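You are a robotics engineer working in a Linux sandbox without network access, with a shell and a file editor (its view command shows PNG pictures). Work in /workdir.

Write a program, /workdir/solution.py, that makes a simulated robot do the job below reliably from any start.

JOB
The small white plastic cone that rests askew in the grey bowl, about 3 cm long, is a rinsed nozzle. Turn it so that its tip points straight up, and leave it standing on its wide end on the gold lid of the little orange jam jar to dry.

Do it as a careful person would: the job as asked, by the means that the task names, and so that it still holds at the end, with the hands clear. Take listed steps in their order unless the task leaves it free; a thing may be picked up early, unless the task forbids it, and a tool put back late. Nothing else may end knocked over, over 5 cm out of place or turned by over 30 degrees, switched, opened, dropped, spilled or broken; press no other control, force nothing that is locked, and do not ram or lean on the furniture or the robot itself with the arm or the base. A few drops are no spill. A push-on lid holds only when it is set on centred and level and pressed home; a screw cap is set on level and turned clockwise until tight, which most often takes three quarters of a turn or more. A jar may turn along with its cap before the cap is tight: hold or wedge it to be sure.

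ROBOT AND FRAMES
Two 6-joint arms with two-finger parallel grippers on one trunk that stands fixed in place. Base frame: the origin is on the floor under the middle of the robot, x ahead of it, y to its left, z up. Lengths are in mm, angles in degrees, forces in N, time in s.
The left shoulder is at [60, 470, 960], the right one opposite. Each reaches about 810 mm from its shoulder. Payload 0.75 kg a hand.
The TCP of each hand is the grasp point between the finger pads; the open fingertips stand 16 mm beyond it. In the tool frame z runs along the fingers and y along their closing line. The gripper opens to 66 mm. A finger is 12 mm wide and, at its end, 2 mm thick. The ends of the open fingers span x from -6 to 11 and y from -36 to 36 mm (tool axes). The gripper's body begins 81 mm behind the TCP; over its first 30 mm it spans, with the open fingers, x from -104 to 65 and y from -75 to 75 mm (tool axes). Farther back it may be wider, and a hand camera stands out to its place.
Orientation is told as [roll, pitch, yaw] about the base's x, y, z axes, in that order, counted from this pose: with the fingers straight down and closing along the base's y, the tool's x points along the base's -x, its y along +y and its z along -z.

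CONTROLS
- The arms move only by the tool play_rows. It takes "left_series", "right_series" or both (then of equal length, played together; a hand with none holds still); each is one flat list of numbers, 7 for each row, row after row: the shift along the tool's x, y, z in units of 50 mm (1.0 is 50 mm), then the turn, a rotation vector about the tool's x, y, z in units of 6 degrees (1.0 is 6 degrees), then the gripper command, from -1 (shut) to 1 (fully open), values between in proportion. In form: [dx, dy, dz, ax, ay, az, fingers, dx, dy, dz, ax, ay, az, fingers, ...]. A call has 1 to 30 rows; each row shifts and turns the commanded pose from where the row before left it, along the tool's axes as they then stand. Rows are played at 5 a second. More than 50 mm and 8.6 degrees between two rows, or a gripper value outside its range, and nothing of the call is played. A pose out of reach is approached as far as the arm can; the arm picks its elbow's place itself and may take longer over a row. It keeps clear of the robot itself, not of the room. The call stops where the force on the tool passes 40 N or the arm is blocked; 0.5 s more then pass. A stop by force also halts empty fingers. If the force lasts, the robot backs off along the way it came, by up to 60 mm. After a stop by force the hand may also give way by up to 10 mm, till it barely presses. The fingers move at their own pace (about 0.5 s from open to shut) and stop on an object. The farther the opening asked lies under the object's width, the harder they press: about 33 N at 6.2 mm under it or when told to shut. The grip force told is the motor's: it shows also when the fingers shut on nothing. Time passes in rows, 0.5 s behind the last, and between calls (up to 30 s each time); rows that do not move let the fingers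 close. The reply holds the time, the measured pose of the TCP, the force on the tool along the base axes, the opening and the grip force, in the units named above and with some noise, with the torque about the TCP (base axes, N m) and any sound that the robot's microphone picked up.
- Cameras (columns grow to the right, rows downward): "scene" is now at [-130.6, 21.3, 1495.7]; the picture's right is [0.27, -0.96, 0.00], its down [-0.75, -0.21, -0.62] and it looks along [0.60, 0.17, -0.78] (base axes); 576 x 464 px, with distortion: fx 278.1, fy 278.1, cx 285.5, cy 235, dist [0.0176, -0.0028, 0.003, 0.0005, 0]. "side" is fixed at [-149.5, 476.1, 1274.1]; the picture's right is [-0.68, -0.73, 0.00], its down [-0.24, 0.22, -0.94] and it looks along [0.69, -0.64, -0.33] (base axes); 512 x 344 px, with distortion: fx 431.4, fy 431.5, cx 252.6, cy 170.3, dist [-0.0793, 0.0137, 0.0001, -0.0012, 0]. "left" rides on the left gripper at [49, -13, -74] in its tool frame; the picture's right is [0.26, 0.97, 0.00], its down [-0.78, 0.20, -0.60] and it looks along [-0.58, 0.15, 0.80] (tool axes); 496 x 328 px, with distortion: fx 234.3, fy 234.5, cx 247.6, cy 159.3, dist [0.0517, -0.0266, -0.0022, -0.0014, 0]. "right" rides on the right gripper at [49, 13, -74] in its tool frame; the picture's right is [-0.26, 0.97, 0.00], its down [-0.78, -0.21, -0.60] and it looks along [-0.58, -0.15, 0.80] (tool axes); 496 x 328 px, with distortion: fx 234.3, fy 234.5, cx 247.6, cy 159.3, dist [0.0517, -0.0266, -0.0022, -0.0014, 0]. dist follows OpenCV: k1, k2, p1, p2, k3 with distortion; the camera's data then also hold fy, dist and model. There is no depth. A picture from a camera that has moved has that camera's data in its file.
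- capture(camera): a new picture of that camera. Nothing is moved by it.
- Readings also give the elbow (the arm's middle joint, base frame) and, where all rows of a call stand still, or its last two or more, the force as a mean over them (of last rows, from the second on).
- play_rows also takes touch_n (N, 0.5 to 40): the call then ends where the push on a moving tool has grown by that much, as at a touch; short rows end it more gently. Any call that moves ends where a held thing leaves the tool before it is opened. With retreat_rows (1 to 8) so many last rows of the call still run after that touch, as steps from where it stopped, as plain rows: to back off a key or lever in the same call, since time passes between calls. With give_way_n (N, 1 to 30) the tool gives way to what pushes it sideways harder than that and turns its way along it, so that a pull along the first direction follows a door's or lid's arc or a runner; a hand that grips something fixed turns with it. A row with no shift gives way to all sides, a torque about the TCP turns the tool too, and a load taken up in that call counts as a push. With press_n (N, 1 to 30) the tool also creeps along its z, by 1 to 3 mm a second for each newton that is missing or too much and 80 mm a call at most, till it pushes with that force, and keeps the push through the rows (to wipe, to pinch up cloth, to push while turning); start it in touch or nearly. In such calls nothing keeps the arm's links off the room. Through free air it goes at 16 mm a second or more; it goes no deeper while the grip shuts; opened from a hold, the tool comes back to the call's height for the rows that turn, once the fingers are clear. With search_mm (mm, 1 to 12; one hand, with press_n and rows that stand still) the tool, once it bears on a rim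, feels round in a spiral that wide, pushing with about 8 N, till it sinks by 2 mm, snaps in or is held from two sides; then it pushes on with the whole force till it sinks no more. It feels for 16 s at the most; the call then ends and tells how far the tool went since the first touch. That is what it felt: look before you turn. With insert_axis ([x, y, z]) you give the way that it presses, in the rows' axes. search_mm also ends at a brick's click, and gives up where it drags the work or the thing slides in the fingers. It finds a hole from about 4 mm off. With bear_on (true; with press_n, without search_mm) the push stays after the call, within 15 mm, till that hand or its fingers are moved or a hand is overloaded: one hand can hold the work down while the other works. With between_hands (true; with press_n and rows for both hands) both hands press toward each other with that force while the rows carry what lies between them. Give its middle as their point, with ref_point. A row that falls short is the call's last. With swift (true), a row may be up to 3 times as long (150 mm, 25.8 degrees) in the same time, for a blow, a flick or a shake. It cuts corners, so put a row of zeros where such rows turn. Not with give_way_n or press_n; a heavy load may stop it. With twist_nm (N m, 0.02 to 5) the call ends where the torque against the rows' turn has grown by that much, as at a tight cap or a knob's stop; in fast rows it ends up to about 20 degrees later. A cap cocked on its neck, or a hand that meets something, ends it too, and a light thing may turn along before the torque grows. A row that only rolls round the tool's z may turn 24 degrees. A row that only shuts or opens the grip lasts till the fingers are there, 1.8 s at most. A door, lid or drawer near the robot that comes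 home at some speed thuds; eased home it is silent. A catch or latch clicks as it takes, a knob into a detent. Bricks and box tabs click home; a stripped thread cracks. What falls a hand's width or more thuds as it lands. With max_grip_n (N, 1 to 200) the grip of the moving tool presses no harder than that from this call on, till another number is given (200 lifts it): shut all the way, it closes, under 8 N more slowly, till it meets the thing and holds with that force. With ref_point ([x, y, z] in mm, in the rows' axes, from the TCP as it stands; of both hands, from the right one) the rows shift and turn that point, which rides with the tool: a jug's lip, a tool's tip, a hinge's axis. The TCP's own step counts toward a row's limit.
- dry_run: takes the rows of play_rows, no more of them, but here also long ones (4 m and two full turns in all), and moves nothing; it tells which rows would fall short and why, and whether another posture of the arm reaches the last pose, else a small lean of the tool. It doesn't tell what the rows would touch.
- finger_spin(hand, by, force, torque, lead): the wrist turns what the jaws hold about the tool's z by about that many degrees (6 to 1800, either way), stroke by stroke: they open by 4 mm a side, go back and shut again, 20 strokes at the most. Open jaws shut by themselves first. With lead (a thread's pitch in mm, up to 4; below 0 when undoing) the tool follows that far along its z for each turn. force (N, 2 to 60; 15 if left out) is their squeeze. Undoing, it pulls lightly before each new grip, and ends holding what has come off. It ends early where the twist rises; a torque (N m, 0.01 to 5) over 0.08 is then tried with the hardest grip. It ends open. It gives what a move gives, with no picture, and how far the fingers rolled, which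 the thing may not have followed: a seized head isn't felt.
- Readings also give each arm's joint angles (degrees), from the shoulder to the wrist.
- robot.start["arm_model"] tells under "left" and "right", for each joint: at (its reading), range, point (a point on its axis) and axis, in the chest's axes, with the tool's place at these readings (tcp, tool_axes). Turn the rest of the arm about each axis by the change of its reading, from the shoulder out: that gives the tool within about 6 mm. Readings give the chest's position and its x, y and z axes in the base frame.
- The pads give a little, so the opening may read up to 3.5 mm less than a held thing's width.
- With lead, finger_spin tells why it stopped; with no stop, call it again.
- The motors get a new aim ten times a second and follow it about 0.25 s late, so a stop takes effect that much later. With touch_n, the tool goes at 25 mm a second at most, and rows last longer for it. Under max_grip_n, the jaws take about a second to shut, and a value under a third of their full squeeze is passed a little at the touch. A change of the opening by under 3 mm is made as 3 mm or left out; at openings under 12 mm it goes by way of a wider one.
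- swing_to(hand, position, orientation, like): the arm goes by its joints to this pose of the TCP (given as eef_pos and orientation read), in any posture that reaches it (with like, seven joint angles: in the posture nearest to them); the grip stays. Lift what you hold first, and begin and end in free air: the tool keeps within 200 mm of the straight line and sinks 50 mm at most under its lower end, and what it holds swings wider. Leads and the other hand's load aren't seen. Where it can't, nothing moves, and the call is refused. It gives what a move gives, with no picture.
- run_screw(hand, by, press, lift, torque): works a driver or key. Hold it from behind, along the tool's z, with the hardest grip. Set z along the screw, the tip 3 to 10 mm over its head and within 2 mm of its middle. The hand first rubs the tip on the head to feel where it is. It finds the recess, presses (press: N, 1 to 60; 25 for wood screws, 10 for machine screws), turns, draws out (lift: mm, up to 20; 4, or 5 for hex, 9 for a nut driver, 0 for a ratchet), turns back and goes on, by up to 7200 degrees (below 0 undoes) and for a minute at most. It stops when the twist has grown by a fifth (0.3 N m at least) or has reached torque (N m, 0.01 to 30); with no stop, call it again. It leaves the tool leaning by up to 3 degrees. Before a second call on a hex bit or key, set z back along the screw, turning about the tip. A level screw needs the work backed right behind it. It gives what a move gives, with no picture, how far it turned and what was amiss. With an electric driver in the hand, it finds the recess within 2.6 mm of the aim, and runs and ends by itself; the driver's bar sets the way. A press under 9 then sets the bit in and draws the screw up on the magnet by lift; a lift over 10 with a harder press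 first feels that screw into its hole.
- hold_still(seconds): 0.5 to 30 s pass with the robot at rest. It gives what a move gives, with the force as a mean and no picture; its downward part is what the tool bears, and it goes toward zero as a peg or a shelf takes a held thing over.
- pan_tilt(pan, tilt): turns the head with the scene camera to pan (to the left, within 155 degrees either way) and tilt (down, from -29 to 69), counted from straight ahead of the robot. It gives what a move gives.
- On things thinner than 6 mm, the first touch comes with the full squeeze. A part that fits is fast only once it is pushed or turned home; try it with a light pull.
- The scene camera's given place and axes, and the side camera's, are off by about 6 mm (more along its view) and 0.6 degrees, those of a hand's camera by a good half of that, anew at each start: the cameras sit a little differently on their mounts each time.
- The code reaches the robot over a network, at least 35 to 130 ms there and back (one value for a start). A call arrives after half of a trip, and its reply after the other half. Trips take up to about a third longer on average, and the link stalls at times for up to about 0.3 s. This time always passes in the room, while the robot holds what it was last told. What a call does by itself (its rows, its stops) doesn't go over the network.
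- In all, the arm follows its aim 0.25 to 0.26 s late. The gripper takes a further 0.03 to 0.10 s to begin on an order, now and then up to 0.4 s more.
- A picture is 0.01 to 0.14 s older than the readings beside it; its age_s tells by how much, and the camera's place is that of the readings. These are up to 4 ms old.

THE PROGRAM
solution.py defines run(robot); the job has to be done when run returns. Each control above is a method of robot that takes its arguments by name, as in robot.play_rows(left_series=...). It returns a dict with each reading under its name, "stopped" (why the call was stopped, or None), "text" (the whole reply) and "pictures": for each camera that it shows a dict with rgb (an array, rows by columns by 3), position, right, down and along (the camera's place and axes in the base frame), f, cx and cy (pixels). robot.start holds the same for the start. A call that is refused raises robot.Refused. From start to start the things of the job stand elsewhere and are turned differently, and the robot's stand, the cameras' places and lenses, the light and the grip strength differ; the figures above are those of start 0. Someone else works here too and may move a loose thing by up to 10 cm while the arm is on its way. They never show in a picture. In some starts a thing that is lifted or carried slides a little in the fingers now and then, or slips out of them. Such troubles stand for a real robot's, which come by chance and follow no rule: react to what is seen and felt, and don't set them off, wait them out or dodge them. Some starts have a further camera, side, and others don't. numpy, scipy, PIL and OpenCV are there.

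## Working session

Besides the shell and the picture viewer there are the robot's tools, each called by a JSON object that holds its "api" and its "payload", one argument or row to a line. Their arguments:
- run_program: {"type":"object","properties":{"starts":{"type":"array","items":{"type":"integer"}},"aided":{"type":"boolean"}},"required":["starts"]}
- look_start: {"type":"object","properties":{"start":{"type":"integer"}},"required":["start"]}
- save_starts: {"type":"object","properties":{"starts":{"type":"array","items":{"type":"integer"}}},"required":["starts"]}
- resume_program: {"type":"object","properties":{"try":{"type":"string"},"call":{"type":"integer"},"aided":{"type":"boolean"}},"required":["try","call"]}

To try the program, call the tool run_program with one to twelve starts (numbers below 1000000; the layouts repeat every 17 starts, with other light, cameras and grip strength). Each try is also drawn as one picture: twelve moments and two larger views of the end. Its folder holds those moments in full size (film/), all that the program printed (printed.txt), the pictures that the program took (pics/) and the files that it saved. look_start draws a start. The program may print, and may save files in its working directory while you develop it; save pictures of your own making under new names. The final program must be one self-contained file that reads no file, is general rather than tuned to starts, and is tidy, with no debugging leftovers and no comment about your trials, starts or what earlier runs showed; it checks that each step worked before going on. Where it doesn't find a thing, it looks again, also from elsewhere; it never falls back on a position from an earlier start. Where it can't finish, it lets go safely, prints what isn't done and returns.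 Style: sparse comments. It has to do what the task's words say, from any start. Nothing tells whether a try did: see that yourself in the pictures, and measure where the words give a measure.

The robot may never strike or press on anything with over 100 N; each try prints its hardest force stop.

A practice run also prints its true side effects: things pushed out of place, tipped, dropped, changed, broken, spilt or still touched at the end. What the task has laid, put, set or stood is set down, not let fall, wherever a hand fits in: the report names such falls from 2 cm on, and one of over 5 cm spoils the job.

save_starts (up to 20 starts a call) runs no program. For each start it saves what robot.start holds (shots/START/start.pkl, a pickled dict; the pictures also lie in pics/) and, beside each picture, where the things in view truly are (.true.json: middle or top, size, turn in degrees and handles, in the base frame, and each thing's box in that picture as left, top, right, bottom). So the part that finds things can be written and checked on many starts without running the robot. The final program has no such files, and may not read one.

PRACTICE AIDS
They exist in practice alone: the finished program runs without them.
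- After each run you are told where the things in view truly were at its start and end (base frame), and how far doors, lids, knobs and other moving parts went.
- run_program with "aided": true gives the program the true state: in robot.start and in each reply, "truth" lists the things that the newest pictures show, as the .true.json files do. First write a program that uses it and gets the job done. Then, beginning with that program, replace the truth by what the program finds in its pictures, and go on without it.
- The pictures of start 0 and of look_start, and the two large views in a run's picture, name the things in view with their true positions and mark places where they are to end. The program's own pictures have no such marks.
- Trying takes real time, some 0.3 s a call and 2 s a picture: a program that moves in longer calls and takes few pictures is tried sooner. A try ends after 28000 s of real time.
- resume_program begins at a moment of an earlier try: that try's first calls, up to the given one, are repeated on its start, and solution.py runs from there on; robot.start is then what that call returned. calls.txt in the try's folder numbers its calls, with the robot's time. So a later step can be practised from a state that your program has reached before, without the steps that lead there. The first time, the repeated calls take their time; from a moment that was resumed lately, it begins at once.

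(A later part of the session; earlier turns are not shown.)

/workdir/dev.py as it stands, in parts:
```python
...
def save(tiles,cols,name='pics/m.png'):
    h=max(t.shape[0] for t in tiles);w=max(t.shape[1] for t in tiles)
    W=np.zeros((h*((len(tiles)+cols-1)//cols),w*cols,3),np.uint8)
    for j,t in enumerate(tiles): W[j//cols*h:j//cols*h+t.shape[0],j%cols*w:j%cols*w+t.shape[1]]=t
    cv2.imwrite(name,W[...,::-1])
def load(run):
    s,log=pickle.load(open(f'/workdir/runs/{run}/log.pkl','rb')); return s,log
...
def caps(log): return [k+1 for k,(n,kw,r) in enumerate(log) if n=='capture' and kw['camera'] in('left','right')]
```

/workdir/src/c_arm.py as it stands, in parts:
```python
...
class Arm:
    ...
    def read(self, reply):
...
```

View /workdir/runs/008_start20/film.png

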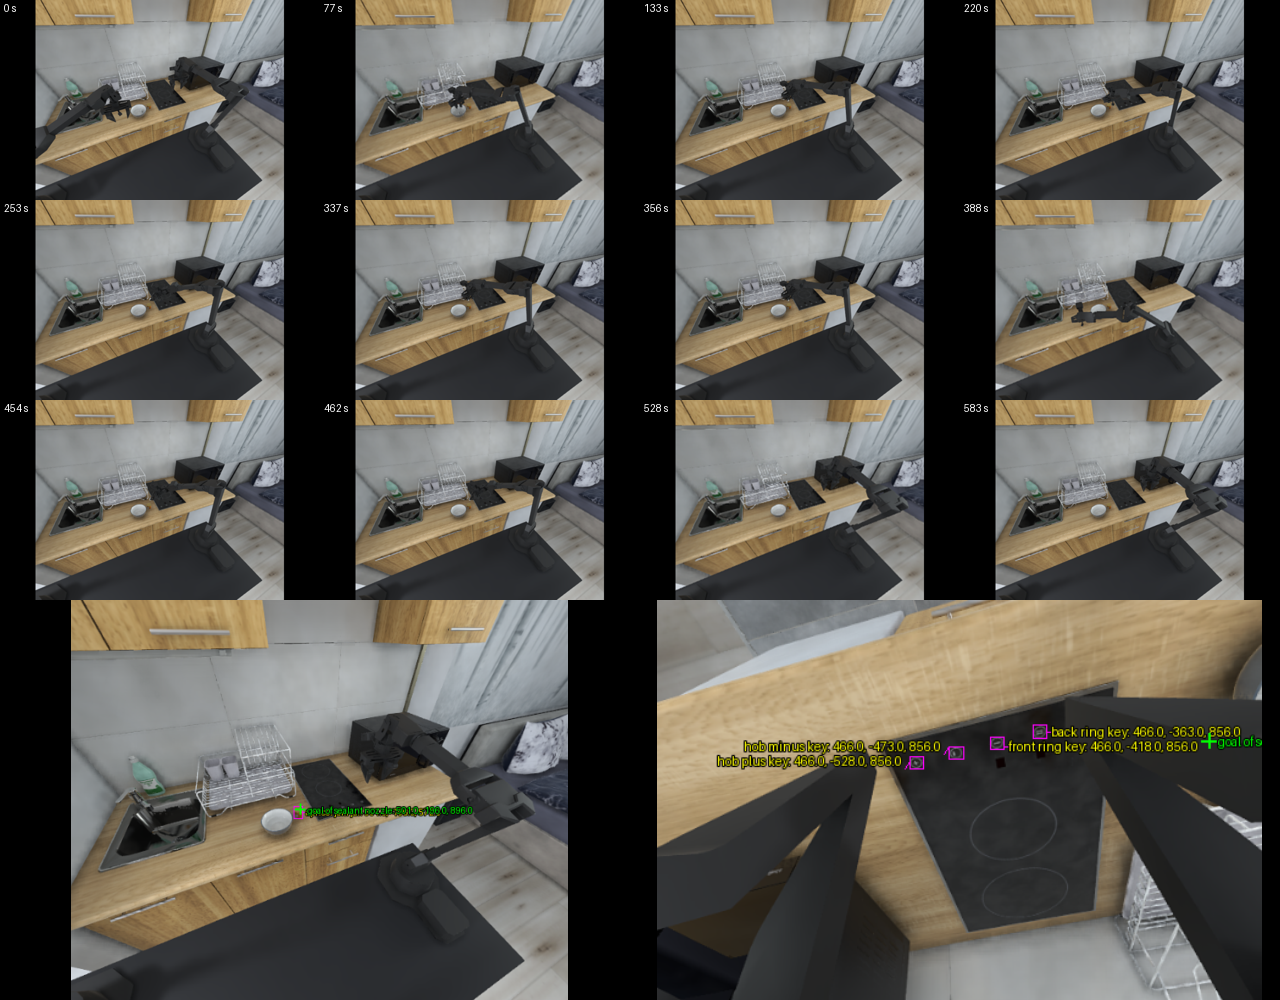

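```bash
cd /workdir && cat > t20.py <<'E'
exec(open('dev.py').read())
s,log=load(sys.argv[1])
tiles=[]
for k in map(int,sys.argv[2:]):
    name,kw,r=log[k-1]
    p=r['pictures'][kw['camera']]['rgb']
    tiles.append(cv2.resize(np.asarray(p),(620,410),interpolation=cv2.INTER_CUBIC))
save(tiles,2)
E
python t20.py 008_start20 48 51 69 131 134 140; cut -c1-190 runs/008_start20/notes.txt | grep -v "scene lid\|stance" | sed -n '150,260p'
```

```text
[243] held [ 4.24  0.06 17.92] 17.07 0.14 0.63 16.80
[243] see lid [ -9.48 -10.58  -1.36] [ 1.28 -0.06] [0.4, 0.03, 0.4, 0.03]
[246] held [ 4.17  0.14 18.54] 18.67 -0.40 0.62 16.80
[246] see lid [ -5.43 -14.62  -2.65] [1.38 0.23] [0.26, -0.0, 0.33, 0.01]
[249] held [ 4.12  0.12 18.34] 18.21 -0.34 0.65 16.80
[249] see lid [ -5.48 -10.52  -1.43] [ 0.96 -0.28] [0.39, 0.02, 0.39, 0.02]
[252] held [ 4.1   0.04 18.21] 17.39 0.19 0.62 16.80
[252] see lid [ -6.85 -10.49   0.8 ] [1.06 1.38] [0.46, 0.04, 0.49, 0.05]
[255] held [ 4.2   0.07 18.06] 17.46 0.05 0.64 16.80
[255] see lid [ -5.22 -10.4   -3.05] [-0.78 -1.07] [0.49, 0.04, 0.49, 0.04]
[258] held [ 4.23 -0.06 17.87] 17.44 0.49 0.63 16.80
[258] see lid [ -4.81 -10.11  -2.31] [-0.09 -0.05] [0.49, 0.04, 0.49, 0.04]
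[259] TROUBLE the jar does not stand still
[261] held [ 4.32  0.03 17.76] 17.15 0.20 0.66 16.80
[261] aside [452.4  45.  850. ] [-19.6    0.2   53.84]
[265] lower 8.00 [-0.01  1.93 10.45] [([446, 47, 876], 19), ([501, -196, 872], 0), ([460, -89, 880], 0)]
[266] lower 5.50 [0.39 1.13 4.85] [([446, 46, 870], 19), ([501, -196, 872], 0), ([460, -89, 880], 0)]
[267] lower 3.00 [0.39 0.13 4.15] [([446, 45, 869], 19), ([501, -196, 872], 0), ([460, -89, 880], 0)]
[268] lower 0.50 [0.29 1.53 0.95] [([446, 46, 866], 19), ([501, -196, 872], 0), ([460, -89, 880], 0)]
[269] lower -2.00 [0.39 1.53 0.85] [([446, 46, 866], 19), ([501, -196, 872], 0), ([460, -89, 880], 0)]
[270] lower -4.50 [0.69 0.53 0.85] [([446, 45, 866], 19), ([501, -196, 872], 0), ([460, -89, 880], 0)]
[272] open 28.00 [([452, 45, 864], 0), ([501, -196, 872], 0), ([460, -89, 880], 0)]
[278] scene [array([468., -80., 908.])] [0.48, 0.31]
[278] scene [array([ 508., -188.,  893.])] [0.26, 0.17]
[278] strays [array([460.,  54., 860.])] 0.52
[282] loose [ 0. -3. 10.] 0.53 [ 3.56 -4.16 -2.88] [-2.93  0.07 57.22] 0.72
[284] loose [-6.  3. 10.] 0.52 [-1.07  2.04 -4.39] [ 0.14  1.4  57.28] 0.69
[284] grip right 8.25 43 [-1.5  -1.4  42.87]
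[289] loose [ 6.  6. 10.] 0.56 [1.92 0.68 7.14] [-2.38  0.74 57.24] 0.73
[289] far [-0.01 -0.    0.01] 0.73
[291] loose [-9.  0. 10.] 0.57 [-0.19 -0.19  1.66] [-4.09  1.12 57.14] 0.73
[291] far [-0. -0. -0.] 0.73
[293] near [-1.03  0.98 -0.55] 0.66
[295] at grasp [ 0.47 -0.58 -0.71] [([452, 45, 864], 0), ([501, -196, 872], 0), ([460, -89, 880], 0)]
[296] width 16.80 [([453, 45, 865], 0), ([501, -196, 872], 0), ([460, -89, 880], 0)]
[298] held [ 9.05  0.18 20.28] 46.50 -1.09 0.72 16.80
[301] held [ 9.44  0.19 21.38] 43.26 -0.46 0.65 16.80
[301] see lid [83.9  47.77  0.34] [-0.74 -0.24] [0.17, 0.0, 0.29, 0.05]
[304] held [11.4   0.24 23.41] 44.42 -1.35 0.64 16.80
[304] see lid [105.7   50.52 -13.38] [-0.43  2.76] [0.2, 0.0, 0.31, 0.03]
[307] held [11.24  0.23 23.55] 43.86 -1.40 0.63 16.80
[307] see lid [97.71 55.45 -6.23] [-0.16  2.51] [0.18, 0.0, 0.3, 0.06]
[310] held [11.12  0.19 23.83] 43.56 -1.32 0.62 16.80
[310] see lid [91.48 46.97 -6.52] [-1.11  0.22] [0.17, 0.0, 0.31, 0.02]
[313] held [11.39  0.34 23.57] 45.24 -2.30 0.65 16.80
[313] see lid [74.28 34.49  3.84] [0.06 1.23] [0.19, 0.0, 0.3, 0.01]
[315] STOPPED time_s: 466.7
left_eef_pos: [327.0, 452.7, 1120.1]
left_orientation: [-1.2, -0.1, -0.1]
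left_contact_force: [-5.3, -0.1, -5.5]
left_ft_torque: [0.09, -0.36, 0.03]
left_gripper_width: 66.0
left_finger_force: 0.1
left_joint angles: [2.8, -16.4, 0.0, 95.8, 1.2, 100.4, 2.9]
left_elbow: [32.1, 471.0, 1265.1]
right_eef_pos: [496.4, -212.1, 966.0]
right_orientation: [-0.5, -45.4, 60.4]
right_contact_forc
[315] TROUBLE the right arm was stopped: stopped in row 3 (right hand): the held thing left the tool; the commanded pose is now the measured one
[316] TROUBLE the nozzle is not between the fingers
[319] scene [array([468., -80., 908.])] [0.47, 0.31]
[319] scene [array([ 508., -188.,  893.])] [0.27, 0.16]
[319] strays [] 0.07
[323] rim [ -4.83 -13.5   -2.41] [-2.07 -0.58]
[327] rim [-0.48  1.34 -1.49] [-2.21 -0.6 ]
[331] rim [ 0.57 -1.05  1.01] [-2.25 -0.73]
[331] in bowl [ -3.68  23.65 -50.93] [ 14.78 -10.38  54.37] 0.23 [0.29 0.19 0.22]
[336] loose [ 9. 84. 10.] 0.40 [ 7.55 76.32  2.98] [ 24.59 -50.02 -13.27] 0.56
[344] loose [ 6. 39. 10.] 0.73 [12.72 43.46 17.68] [ 20.61  51.8  -13.22] 0.55
[344] loose [  3. -15.  10.] 0.66 [ 18.77 -15.37  10.35] [-7.14 56.83 -1.45] 0.55
[346] STOPPED time_s: 519.7
left_eef_pos: [326.9, 452.6, 1120.2]
left_orientation: [-1.2, -0.1, -0.1]
left_contact_force: [-3.7, 0.2, -5.7]
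left_ft_torque: [0.07, -0.36, 0.06]
left_gripper_width: 66.0
left_finger_force: 0.0
left_joint angles: [2.8, -16.4, 0.0, 95.8, 1.3, 100.5, 2.9]
left_elbow: [32.1, 471.0, 1265.1]
right_eef_pos: [582.5, -225.2, 967.9]
right_orientation: [0.5, -16.1, 22.9]
right_contact_force:
[346] TROUBLE the right arm was stopped: stopped in row 5 (right hand): the force on the tool passed its limit at 40 N (the readings are from after the stop); the commanded pose is now the m
[348] STOPPED time_s: 522.2
left_eef_pos: [326.9, 452.6, 1120.2]
left_orientation: [-1.2, -0.1, -0.1]
left_contact_force: [-4.3, -0.3, -6.1]
left_ft_torque: [0.02, -0.33, 0.01]
left_gripper_width: 66.0
left_finger_force: 0.0
left_joint angles: [2.8, -16.4, 0.0, 95.8, 1.3, 100.5, 2.9]
left_elbow: [32.1, 471.0, 1265.1]
right_eef_pos: [569.2, -236.8, 976.6]
right_orientation: [0.9, -13.3, 22.4]
right_contact_force
[348] TROUBLE the right arm was stopped: stopped in row 4 (right hand): the force on the tool passed its limit at 40 N (the readings are from after the stop); the commanded pose is now the m
[351] scene [array([468., -80., 908.])] [0.47, 0.3]
[351] scene [array([ 508., -184.,  893.])] [0.25, 0.17]
[351] strays [array([ 655., -183.,  860.]), array([634., 138., 860.]), array([643., 192., 860.])] 0.53
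[354] loose [-9. -6. 10.] 0.84 [ 4.1  -0.24  9.11] [ 32.21  42.04 -21.87] 0.54
[354] loose [-12. -57.  10.] 0.66 [  3.16 -51.65   1.76] [-16.12  54.05 -10.1 ] 0.52
[359] loose [-12.   3.  10.] 0.66 [ -1.72 -11.93   5.78] [ -2.56  55.94 -12.11] 0.56
[363] loose [  0. -18.  10.] 0.68 [  8.04 -11.36   3.29] [-20.62  53.44  -1.16] 0.58
[363] grip left -25.51 60 [-52.69  -9.95  32.59]
[369] loose [ 3.  0. 10.] 0.46 [ 19.35  -6.64 -12.2 ] [ 1.38  7.39 56.8 ] 0.57
[369] far [-1.01  1.23 -0.59] 0.29
[369] TROUBLE the nozzle has moved
```

View /workdir/pics/m.png

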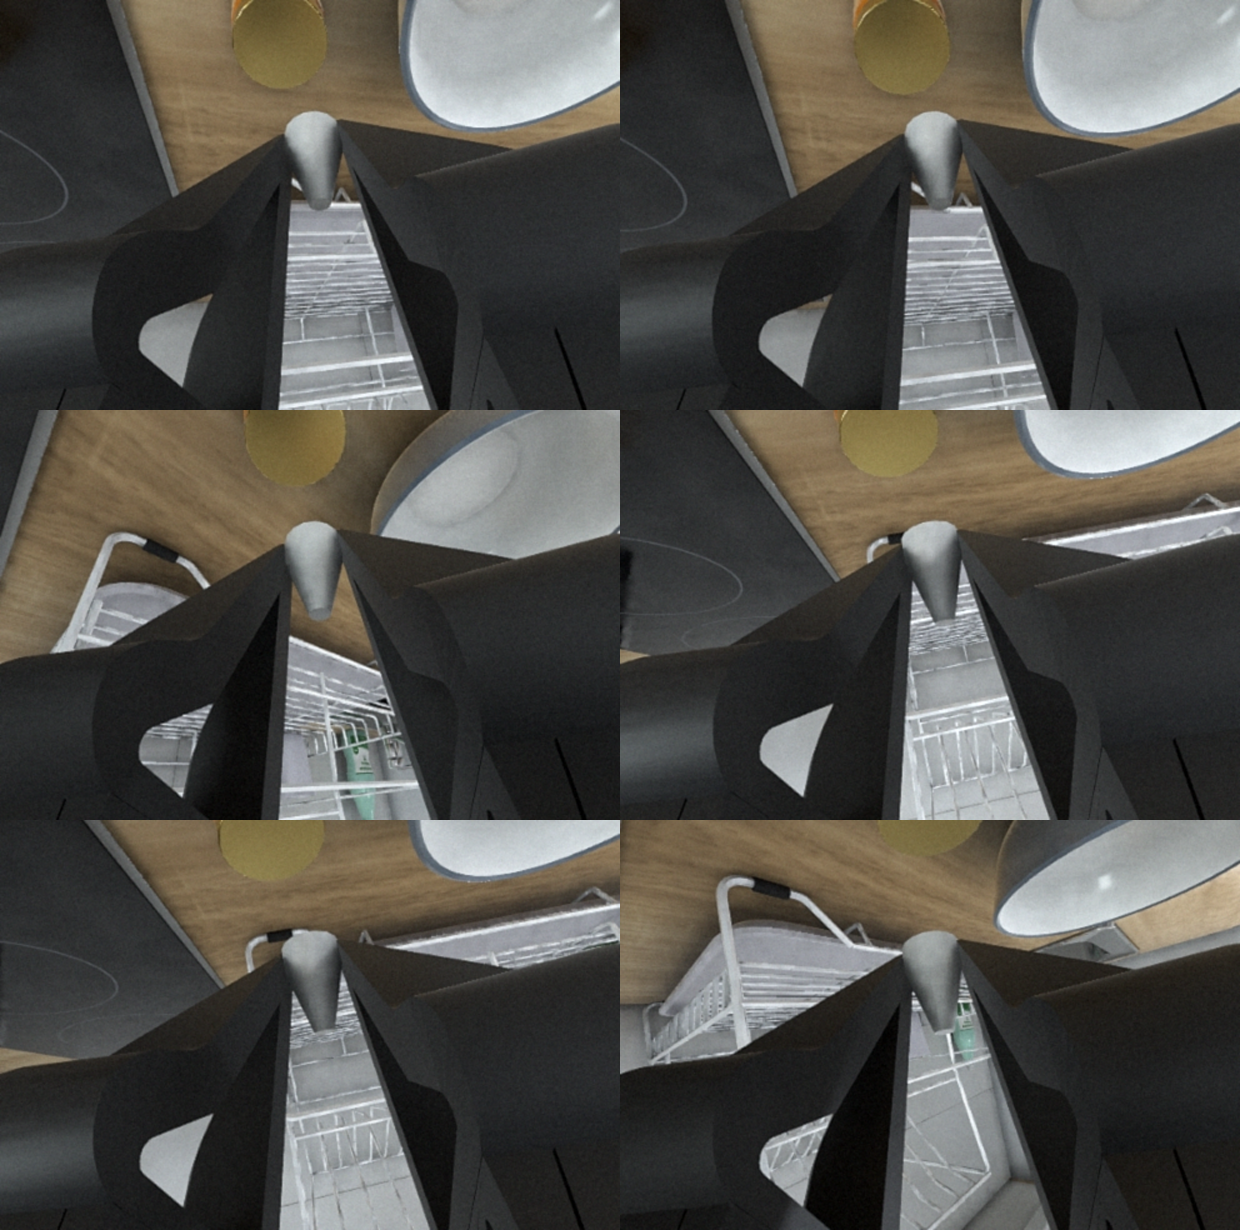

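```bash
cd /workdir && cat > t20.py <<'E'
exec(open('dev.py').read())
s,log=load(sys.argv[1])
tiles=[]
ks=list(map(int,sys.argv[2:]))
for k in ks:
    name,kw,r=log[k-1]
    p=r['pictures'][kw['camera']]['rgb']
    t=cv2.resize(np.asarray(p),(496,328),interpolation=cv2.INTER_CUBIC).copy()
    cv2.putText(t,str(k),(5,20),0,0.7,(255,0,255),2)
    tiles.append(t)
save(tiles,3)
E
python - <<'E'
exec(open('dev.py').read())
s,log=load('008_start20')
print([k for k in caps(log) if k>312])
for k in range(314,319): print(k,log[k-1][0],log[k-1][2].get('text','')[-700:].replace('\n',' | '))
E
python t20.py 008_start20 313 319 334 336 338 344 354 359 363; grep -h "held" runs/008_start{18,19,22,23,24,25,27,28,29,31,32}/notes.txt | awk '{printf "%s ", $0; if (NR%3==0) print ""}' | cut -c1-200
```

```text
[313, 323, 327, 331, 334, 336, 340, 344, 354, 359, 363, 369]
314 capture taken
315 play_rows : 0.1 | left_joint angles: [2.8, -16.4, 0.0, 95.8, 1.2, 100.4, 2.9] | left_elbow: [32.1, 471.0, 1265.1] | right_eef_pos: [496.4, -212.1, 966.0] | right_orientation: [-0.5, -45.4, 60.4] | right_contact_force: [5.3, 2.2, 2.6] | right_ft_torque: [-0.06, 0.16, 0.25] | right_gripper_width: 0.0 | right_finger_force: 16.1 | right_joint angles: [20.3, 12.1, 0.0, 104.6, 49.7, 36.2, -74.1] | right_elbow: [173.0, -427.9, 1240.8] | right joints allow a turn about the tool's z of: [250.0, -100.0] | chest position: [-0.3, -0.1, 959.9] | chest axes: [[1.0, 0.0, 0.0], [0.0, 1.0, 0.0], [0.0, 0.0, 1.0]] | head pan, tilt: [-21.8, 41.7] | stopped in row 3 (right hand): the held thing left the tool; the commanded pose is now the measured one
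316 play_rows que: [0.07, -0.34, 0.03] | left_gripper_width: 66.0 | left_finger_force: 0.1 | left_joint angles: [2.8, -16.4, 0.0, 95.8, 1.2, 100.5, 2.9] | left_elbow: [32.1, 471.0, 1265.1] | right_eef_pos: [496.4, -212.1, 966.0] | right_orientation: [-0.5, -45.4, 60.4] | right_contact_force: [5.0, 2.1, 1.5] | right_mean force: [4.33, 1.63, 1.73] | right_ft_torque: [-0.06, 0.11, 0.22] | right_gripper_width: 0.0 | right_finger_force: 16.8 | right_joint angles: [20.3, 12.1, 0.0, 104.6, 49.7, 36.2, -74.1] | right_elbow: [174.1, -428.0, 1240.8] | right joints allow a turn about the tool's z of: [250.0, -100.0] | chest position: [-0.3, -0.1, 959.9] | chest axes: [[1.0, 0.0, 0.0], [0.0, 1.0, 0.0], [0.0, 0.0, 1.0]] | head pan, tilt: [-21.8, 41.7]
317 play_rows orce: [-5.5, -0.6, -7.2] | left_ft_torque: [0.1, -0.38, 0.02] | left_gripper_width: 66.0 | left_finger_force: 0.1 | left_joint angles: [2.8, -16.4, 0.0, 95.8, 1.2, 100.5, 2.9] | left_elbow: [32.1, 471.0, 1265.1] | right_eef_pos: [494.2, -212.0, 983.8] | right_orientation: [0.1, -45.3, 60.0] | right_contact_force: [-0.6, 0.2, -8.9] | right_ft_torque: [0.06, -0.21, -0.24] | right_gripper_width: 0.0 | right_finger_force: 16.6 | right_joint angles: [20.3, 10.4, 0.0, 103.1, 46.8, 38.7, -70.1] | right_elbow: [166.2, -431.0, 1244.0] | right joints allow a turn about the tool's z of: [240.0, -100.0] | chest position: [-0.3, -0.1, 959.9] | chest axes: [[1.0, 0.0, 0.0], [0.0, 1.0, 0.0], [0.0, 0.0, 1.0]] | head pan, tilt: [-21.8, 41.7]
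318 play_rows ntact_force: [-5.9, -1.0, -5.8] | left_ft_torque: [0.05, -0.36, 0.04] | left_gripper_width: 66.0 | left_finger_force: 0.0 | left_joint angles: [2.8, -16.4, 0.0, 95.8, 1.2, 100.5, 2.9] | left_elbow: [32.1, 471.0, 1265.1] | right_eef_pos: [327.8, -450.4, 1123.1] | right_orientation: [1.1, -0.7, 0.1] | right_contact_force: [2.9, 0.9, -8.0] | right_ft_torque: [0.1, -0.35, 0.01] | right_gripper_width: 0.0 | right_finger_force: 16.7 | right_joint angles: [3.4, -16.6, 0.0, 95.4, 1.0, 100.4, 3.5] | right_elbow: [30.9, -472.1, 1264.9] | right joints allow a turn about the tool's z of: [170.0, -170.0] | chest position: [-0.3, -0.1, 959.9] | chest axes: [[1.0, 0.0, 0.0], [0.0, 1.0, 0.0], [0.0, 0.0, 1.0]] | head pan, tilt: [-21.8, 41.7]
[43] held [ 4.12  0.16 18.17] 14.21 0.09 0.82 17.20 [45] held [ 4.13  0.18 18.11] 13.69 -0.20 0.78 17.20 [47] held [ 4.17  0.13 18.08] 14.10 0.17 0.82 17.20 
[49] held [ 4.14  0.18 17.99] 13.84 -0.17 0.80 17.20 [56] held [ 4.07  0.36 18.11] 13.42 -1.74 0.78 17.20 [25] held [ 4.78  1.   20.54] 20.38 -11.88 0.69 17.70 
[27] held [ 4.67  1.03 20.95] 21.04 -11.75 0.69 17.70 [29] held [ 4.7   1.02 21.12] 21.89 -11.60 0.66 17.70 [31] held [ 4.59  1.1  21.41] 22.28 -11.77 0.73 17.70 
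[38] held [ 4.63  0.58 20.52] 25.73 -4.46 0.76 17.30 [25] held [ 4.4  -0.1  18.83] 13.50 -1.20 0.76 17.20 [27] held [ 4.48 -0.35 18.77] 13.18 -0.47 0.72 17.20 
[29] held [ 4.58 -0.27 18.33] 12.48 -0.33 0.70 17.20 [31] held [ 4.62 -0.24 18.52] 13.30 -0.54 0.71 17.20 [37] held [ 4.64 -0.21 18.06] 13.97 -0.59 0.70 17.20 
[27] held [ 1.92  0.4  19.58] 14.34 -1.59 0.66 17.10 [30] held [ 1.87  0.47 19.73] 14.76 -1.51 0.74 17.10 [32] held [ 1.75  0.44 20.09] 14.96 -1.29 0.75 17.10 
[34] held [ 1.81  0.44 20.06] 15.16 -1.31 0.78 17.10 [40] held [ 2.29  0.47 19.29] 21.74 -1.34 0.73 17.10 [26] held [ 4.35  0.71 19.83] 19.14 -11.00 0.71 17.50 
[28] held [ 4.35  0.91 20.51] 21.06 -11.53 0.73 17.50 [30] held [ 4.25  0.97 20.8 ] 21.56 -11.62 0.73 17.50 [32] held [ 4.21  1.1  21.12] 22.18 -11.93 0.80 17.50 
[38] held [ 4.39  0.68 20.75] 24.62 -8.22 0.78 17.50 [27] held [ 4.09  0.62 19.37] 13.29 -0.23 0.70 16.90 [30] held [ 4.3   0.25 18.68] 12.69 -0.07 0.72 16.90 
[32] held [ 4.43  0.24 18.44] 12.53 -0.12 0.70 16.90 [38] held [ 4.5   0.2  18.13] 12.29 -0.14 0.68 16.90 [25] held [ 3.69  0.22 19.94] 15.34 -0.16 0.69 17.10 
[27] held [ 3.75  0.21 19.71] 15.01 -0.19 0.75 17.10 [29] held [ 3.81  0.2  19.41] 14.60 -0.60 0.75 17.10 [31] held [ 3.82  0.21 19.6 ] 14.98 -0.15 0.76 17.10 
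[38] held [ 4.22  0.3  18.89] 18.33 -1.57 0.76 17.10 [26] held [ 4.34  0.37 19.2 ] 11.33 0.04 0.69 16.90 [28] held [ 4.66  0.26 18.76] 11.83 0.23 0.72 16.90 
[30] held [ 4.82  0.23 18.62] 11.82 0.24 0.73 16.90 [32] held [ 4.75  0.22 18.61] 11.52 0.16 0.70 16.90 [39] held [ 4.81  0.34 17.81] 14.30 0.28 0.70 16.90 
[30] held [ 6.54 -0.44 20.  ] 14.59 2.93 0.76 17.20 [33] held [ 6.82 -0.59 19.14] 13.09 3.40 0.70 17.20 [35] held [ 6.92 -0.54 18.56] 12.27 3.46 0.71 17.20 
[37] held [ 7.42 -0.49 18.06] 12.67 3.65 0.73 17.20 [44] held [ 6.95 -0.41 17.87] 13.50 1.68 0.76 17.20 [27] held [ 2.66  0.02 19.38] 12.45 -0.99 0.70 17.20 
[30] held [ 2.63  0.03 19.39] 12.15 -1.18 0.71 17.20 [32] held [ 2.76 -0.06 19.26] 12.77 -0.77 0.73 17.20 [34] held [ 2.75 -0.1  19.4 ] 12.87 -0.82 0.73 17.20 
[41] held [ 2.76 -0.06 18.84] 13.97 0.72 0.75 17.20 [44] held [ 5.29  0.32 21.13] 18.61 0.22 0.68 17.00 [46] held [ 5.14  0.42 21.55] 18.85 0.09 0.67 17.00 
[48] held [ 5.14  0.43 21.61] 19.13 0.14 0.69 17.00 [50] held [ 5.16  0.41 21.66] 19.26 0.27 0.75 17.00 [56] held [ 5.38  0.33 21.11] 20.76 -0.92 0.75 17.00 Traceback (most recent call last):
  File "/workdir/t20.py", line 7, in <module>
    p=r['pictures'][kw['camera']]['rgb']
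                    ~~^^^^^^^^^^
KeyError: 'camera'
```

View /workdir/pics/m.png

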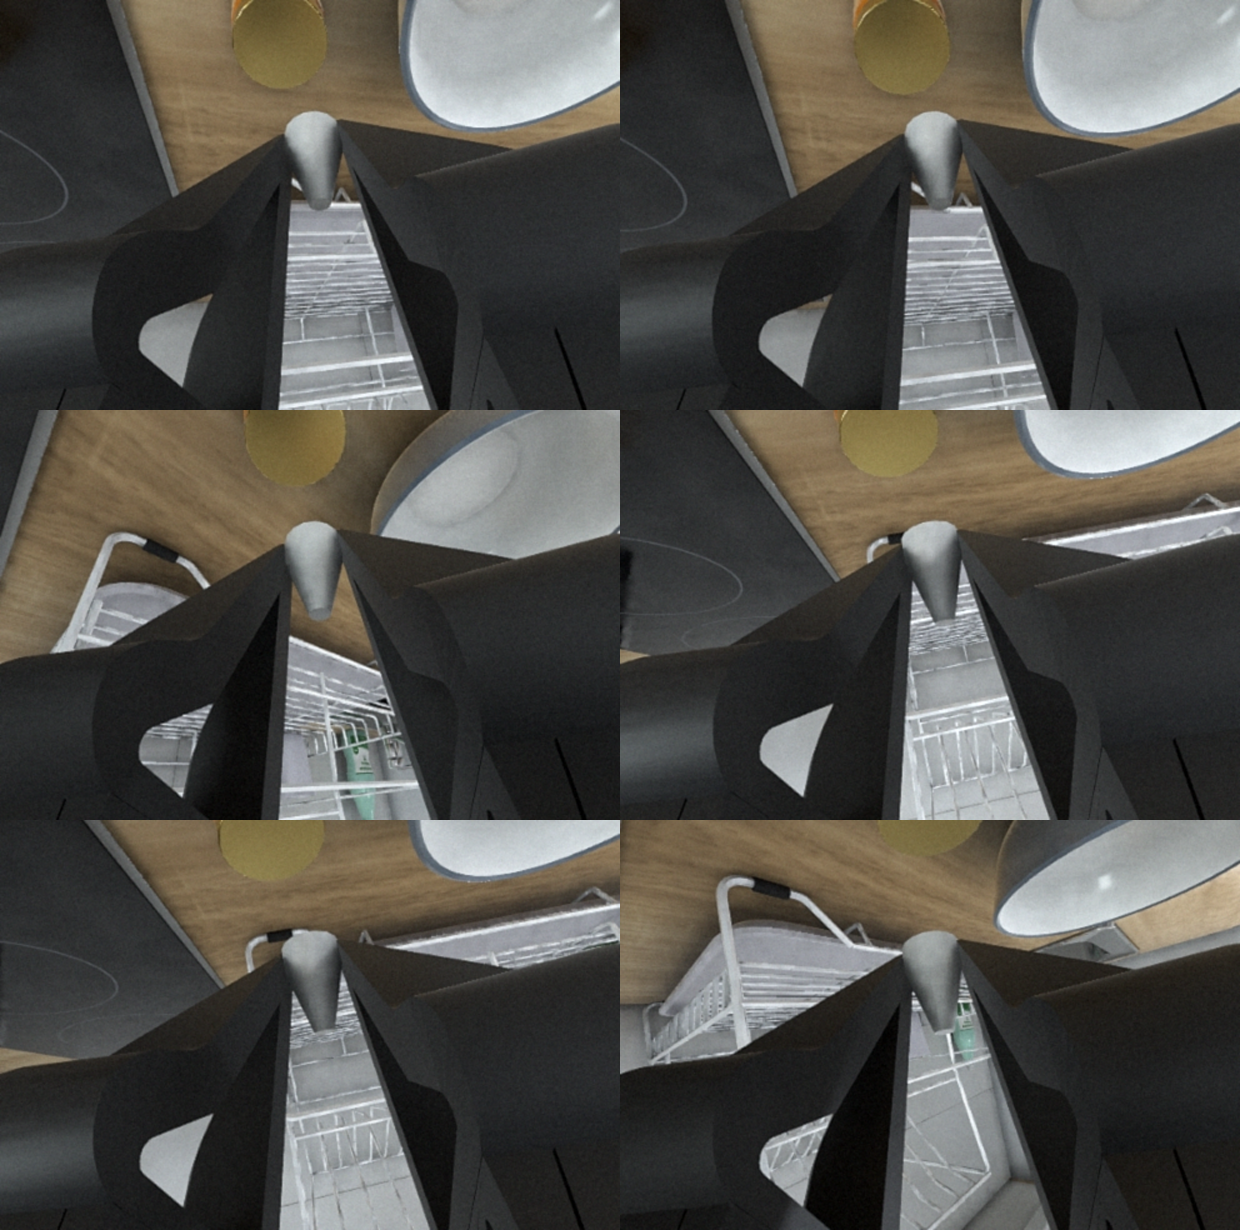

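```bash
cd /workdir && python t20.py 008_start20 313 319 334 336 340 344 354 363 369
```

```text
(no output)
```

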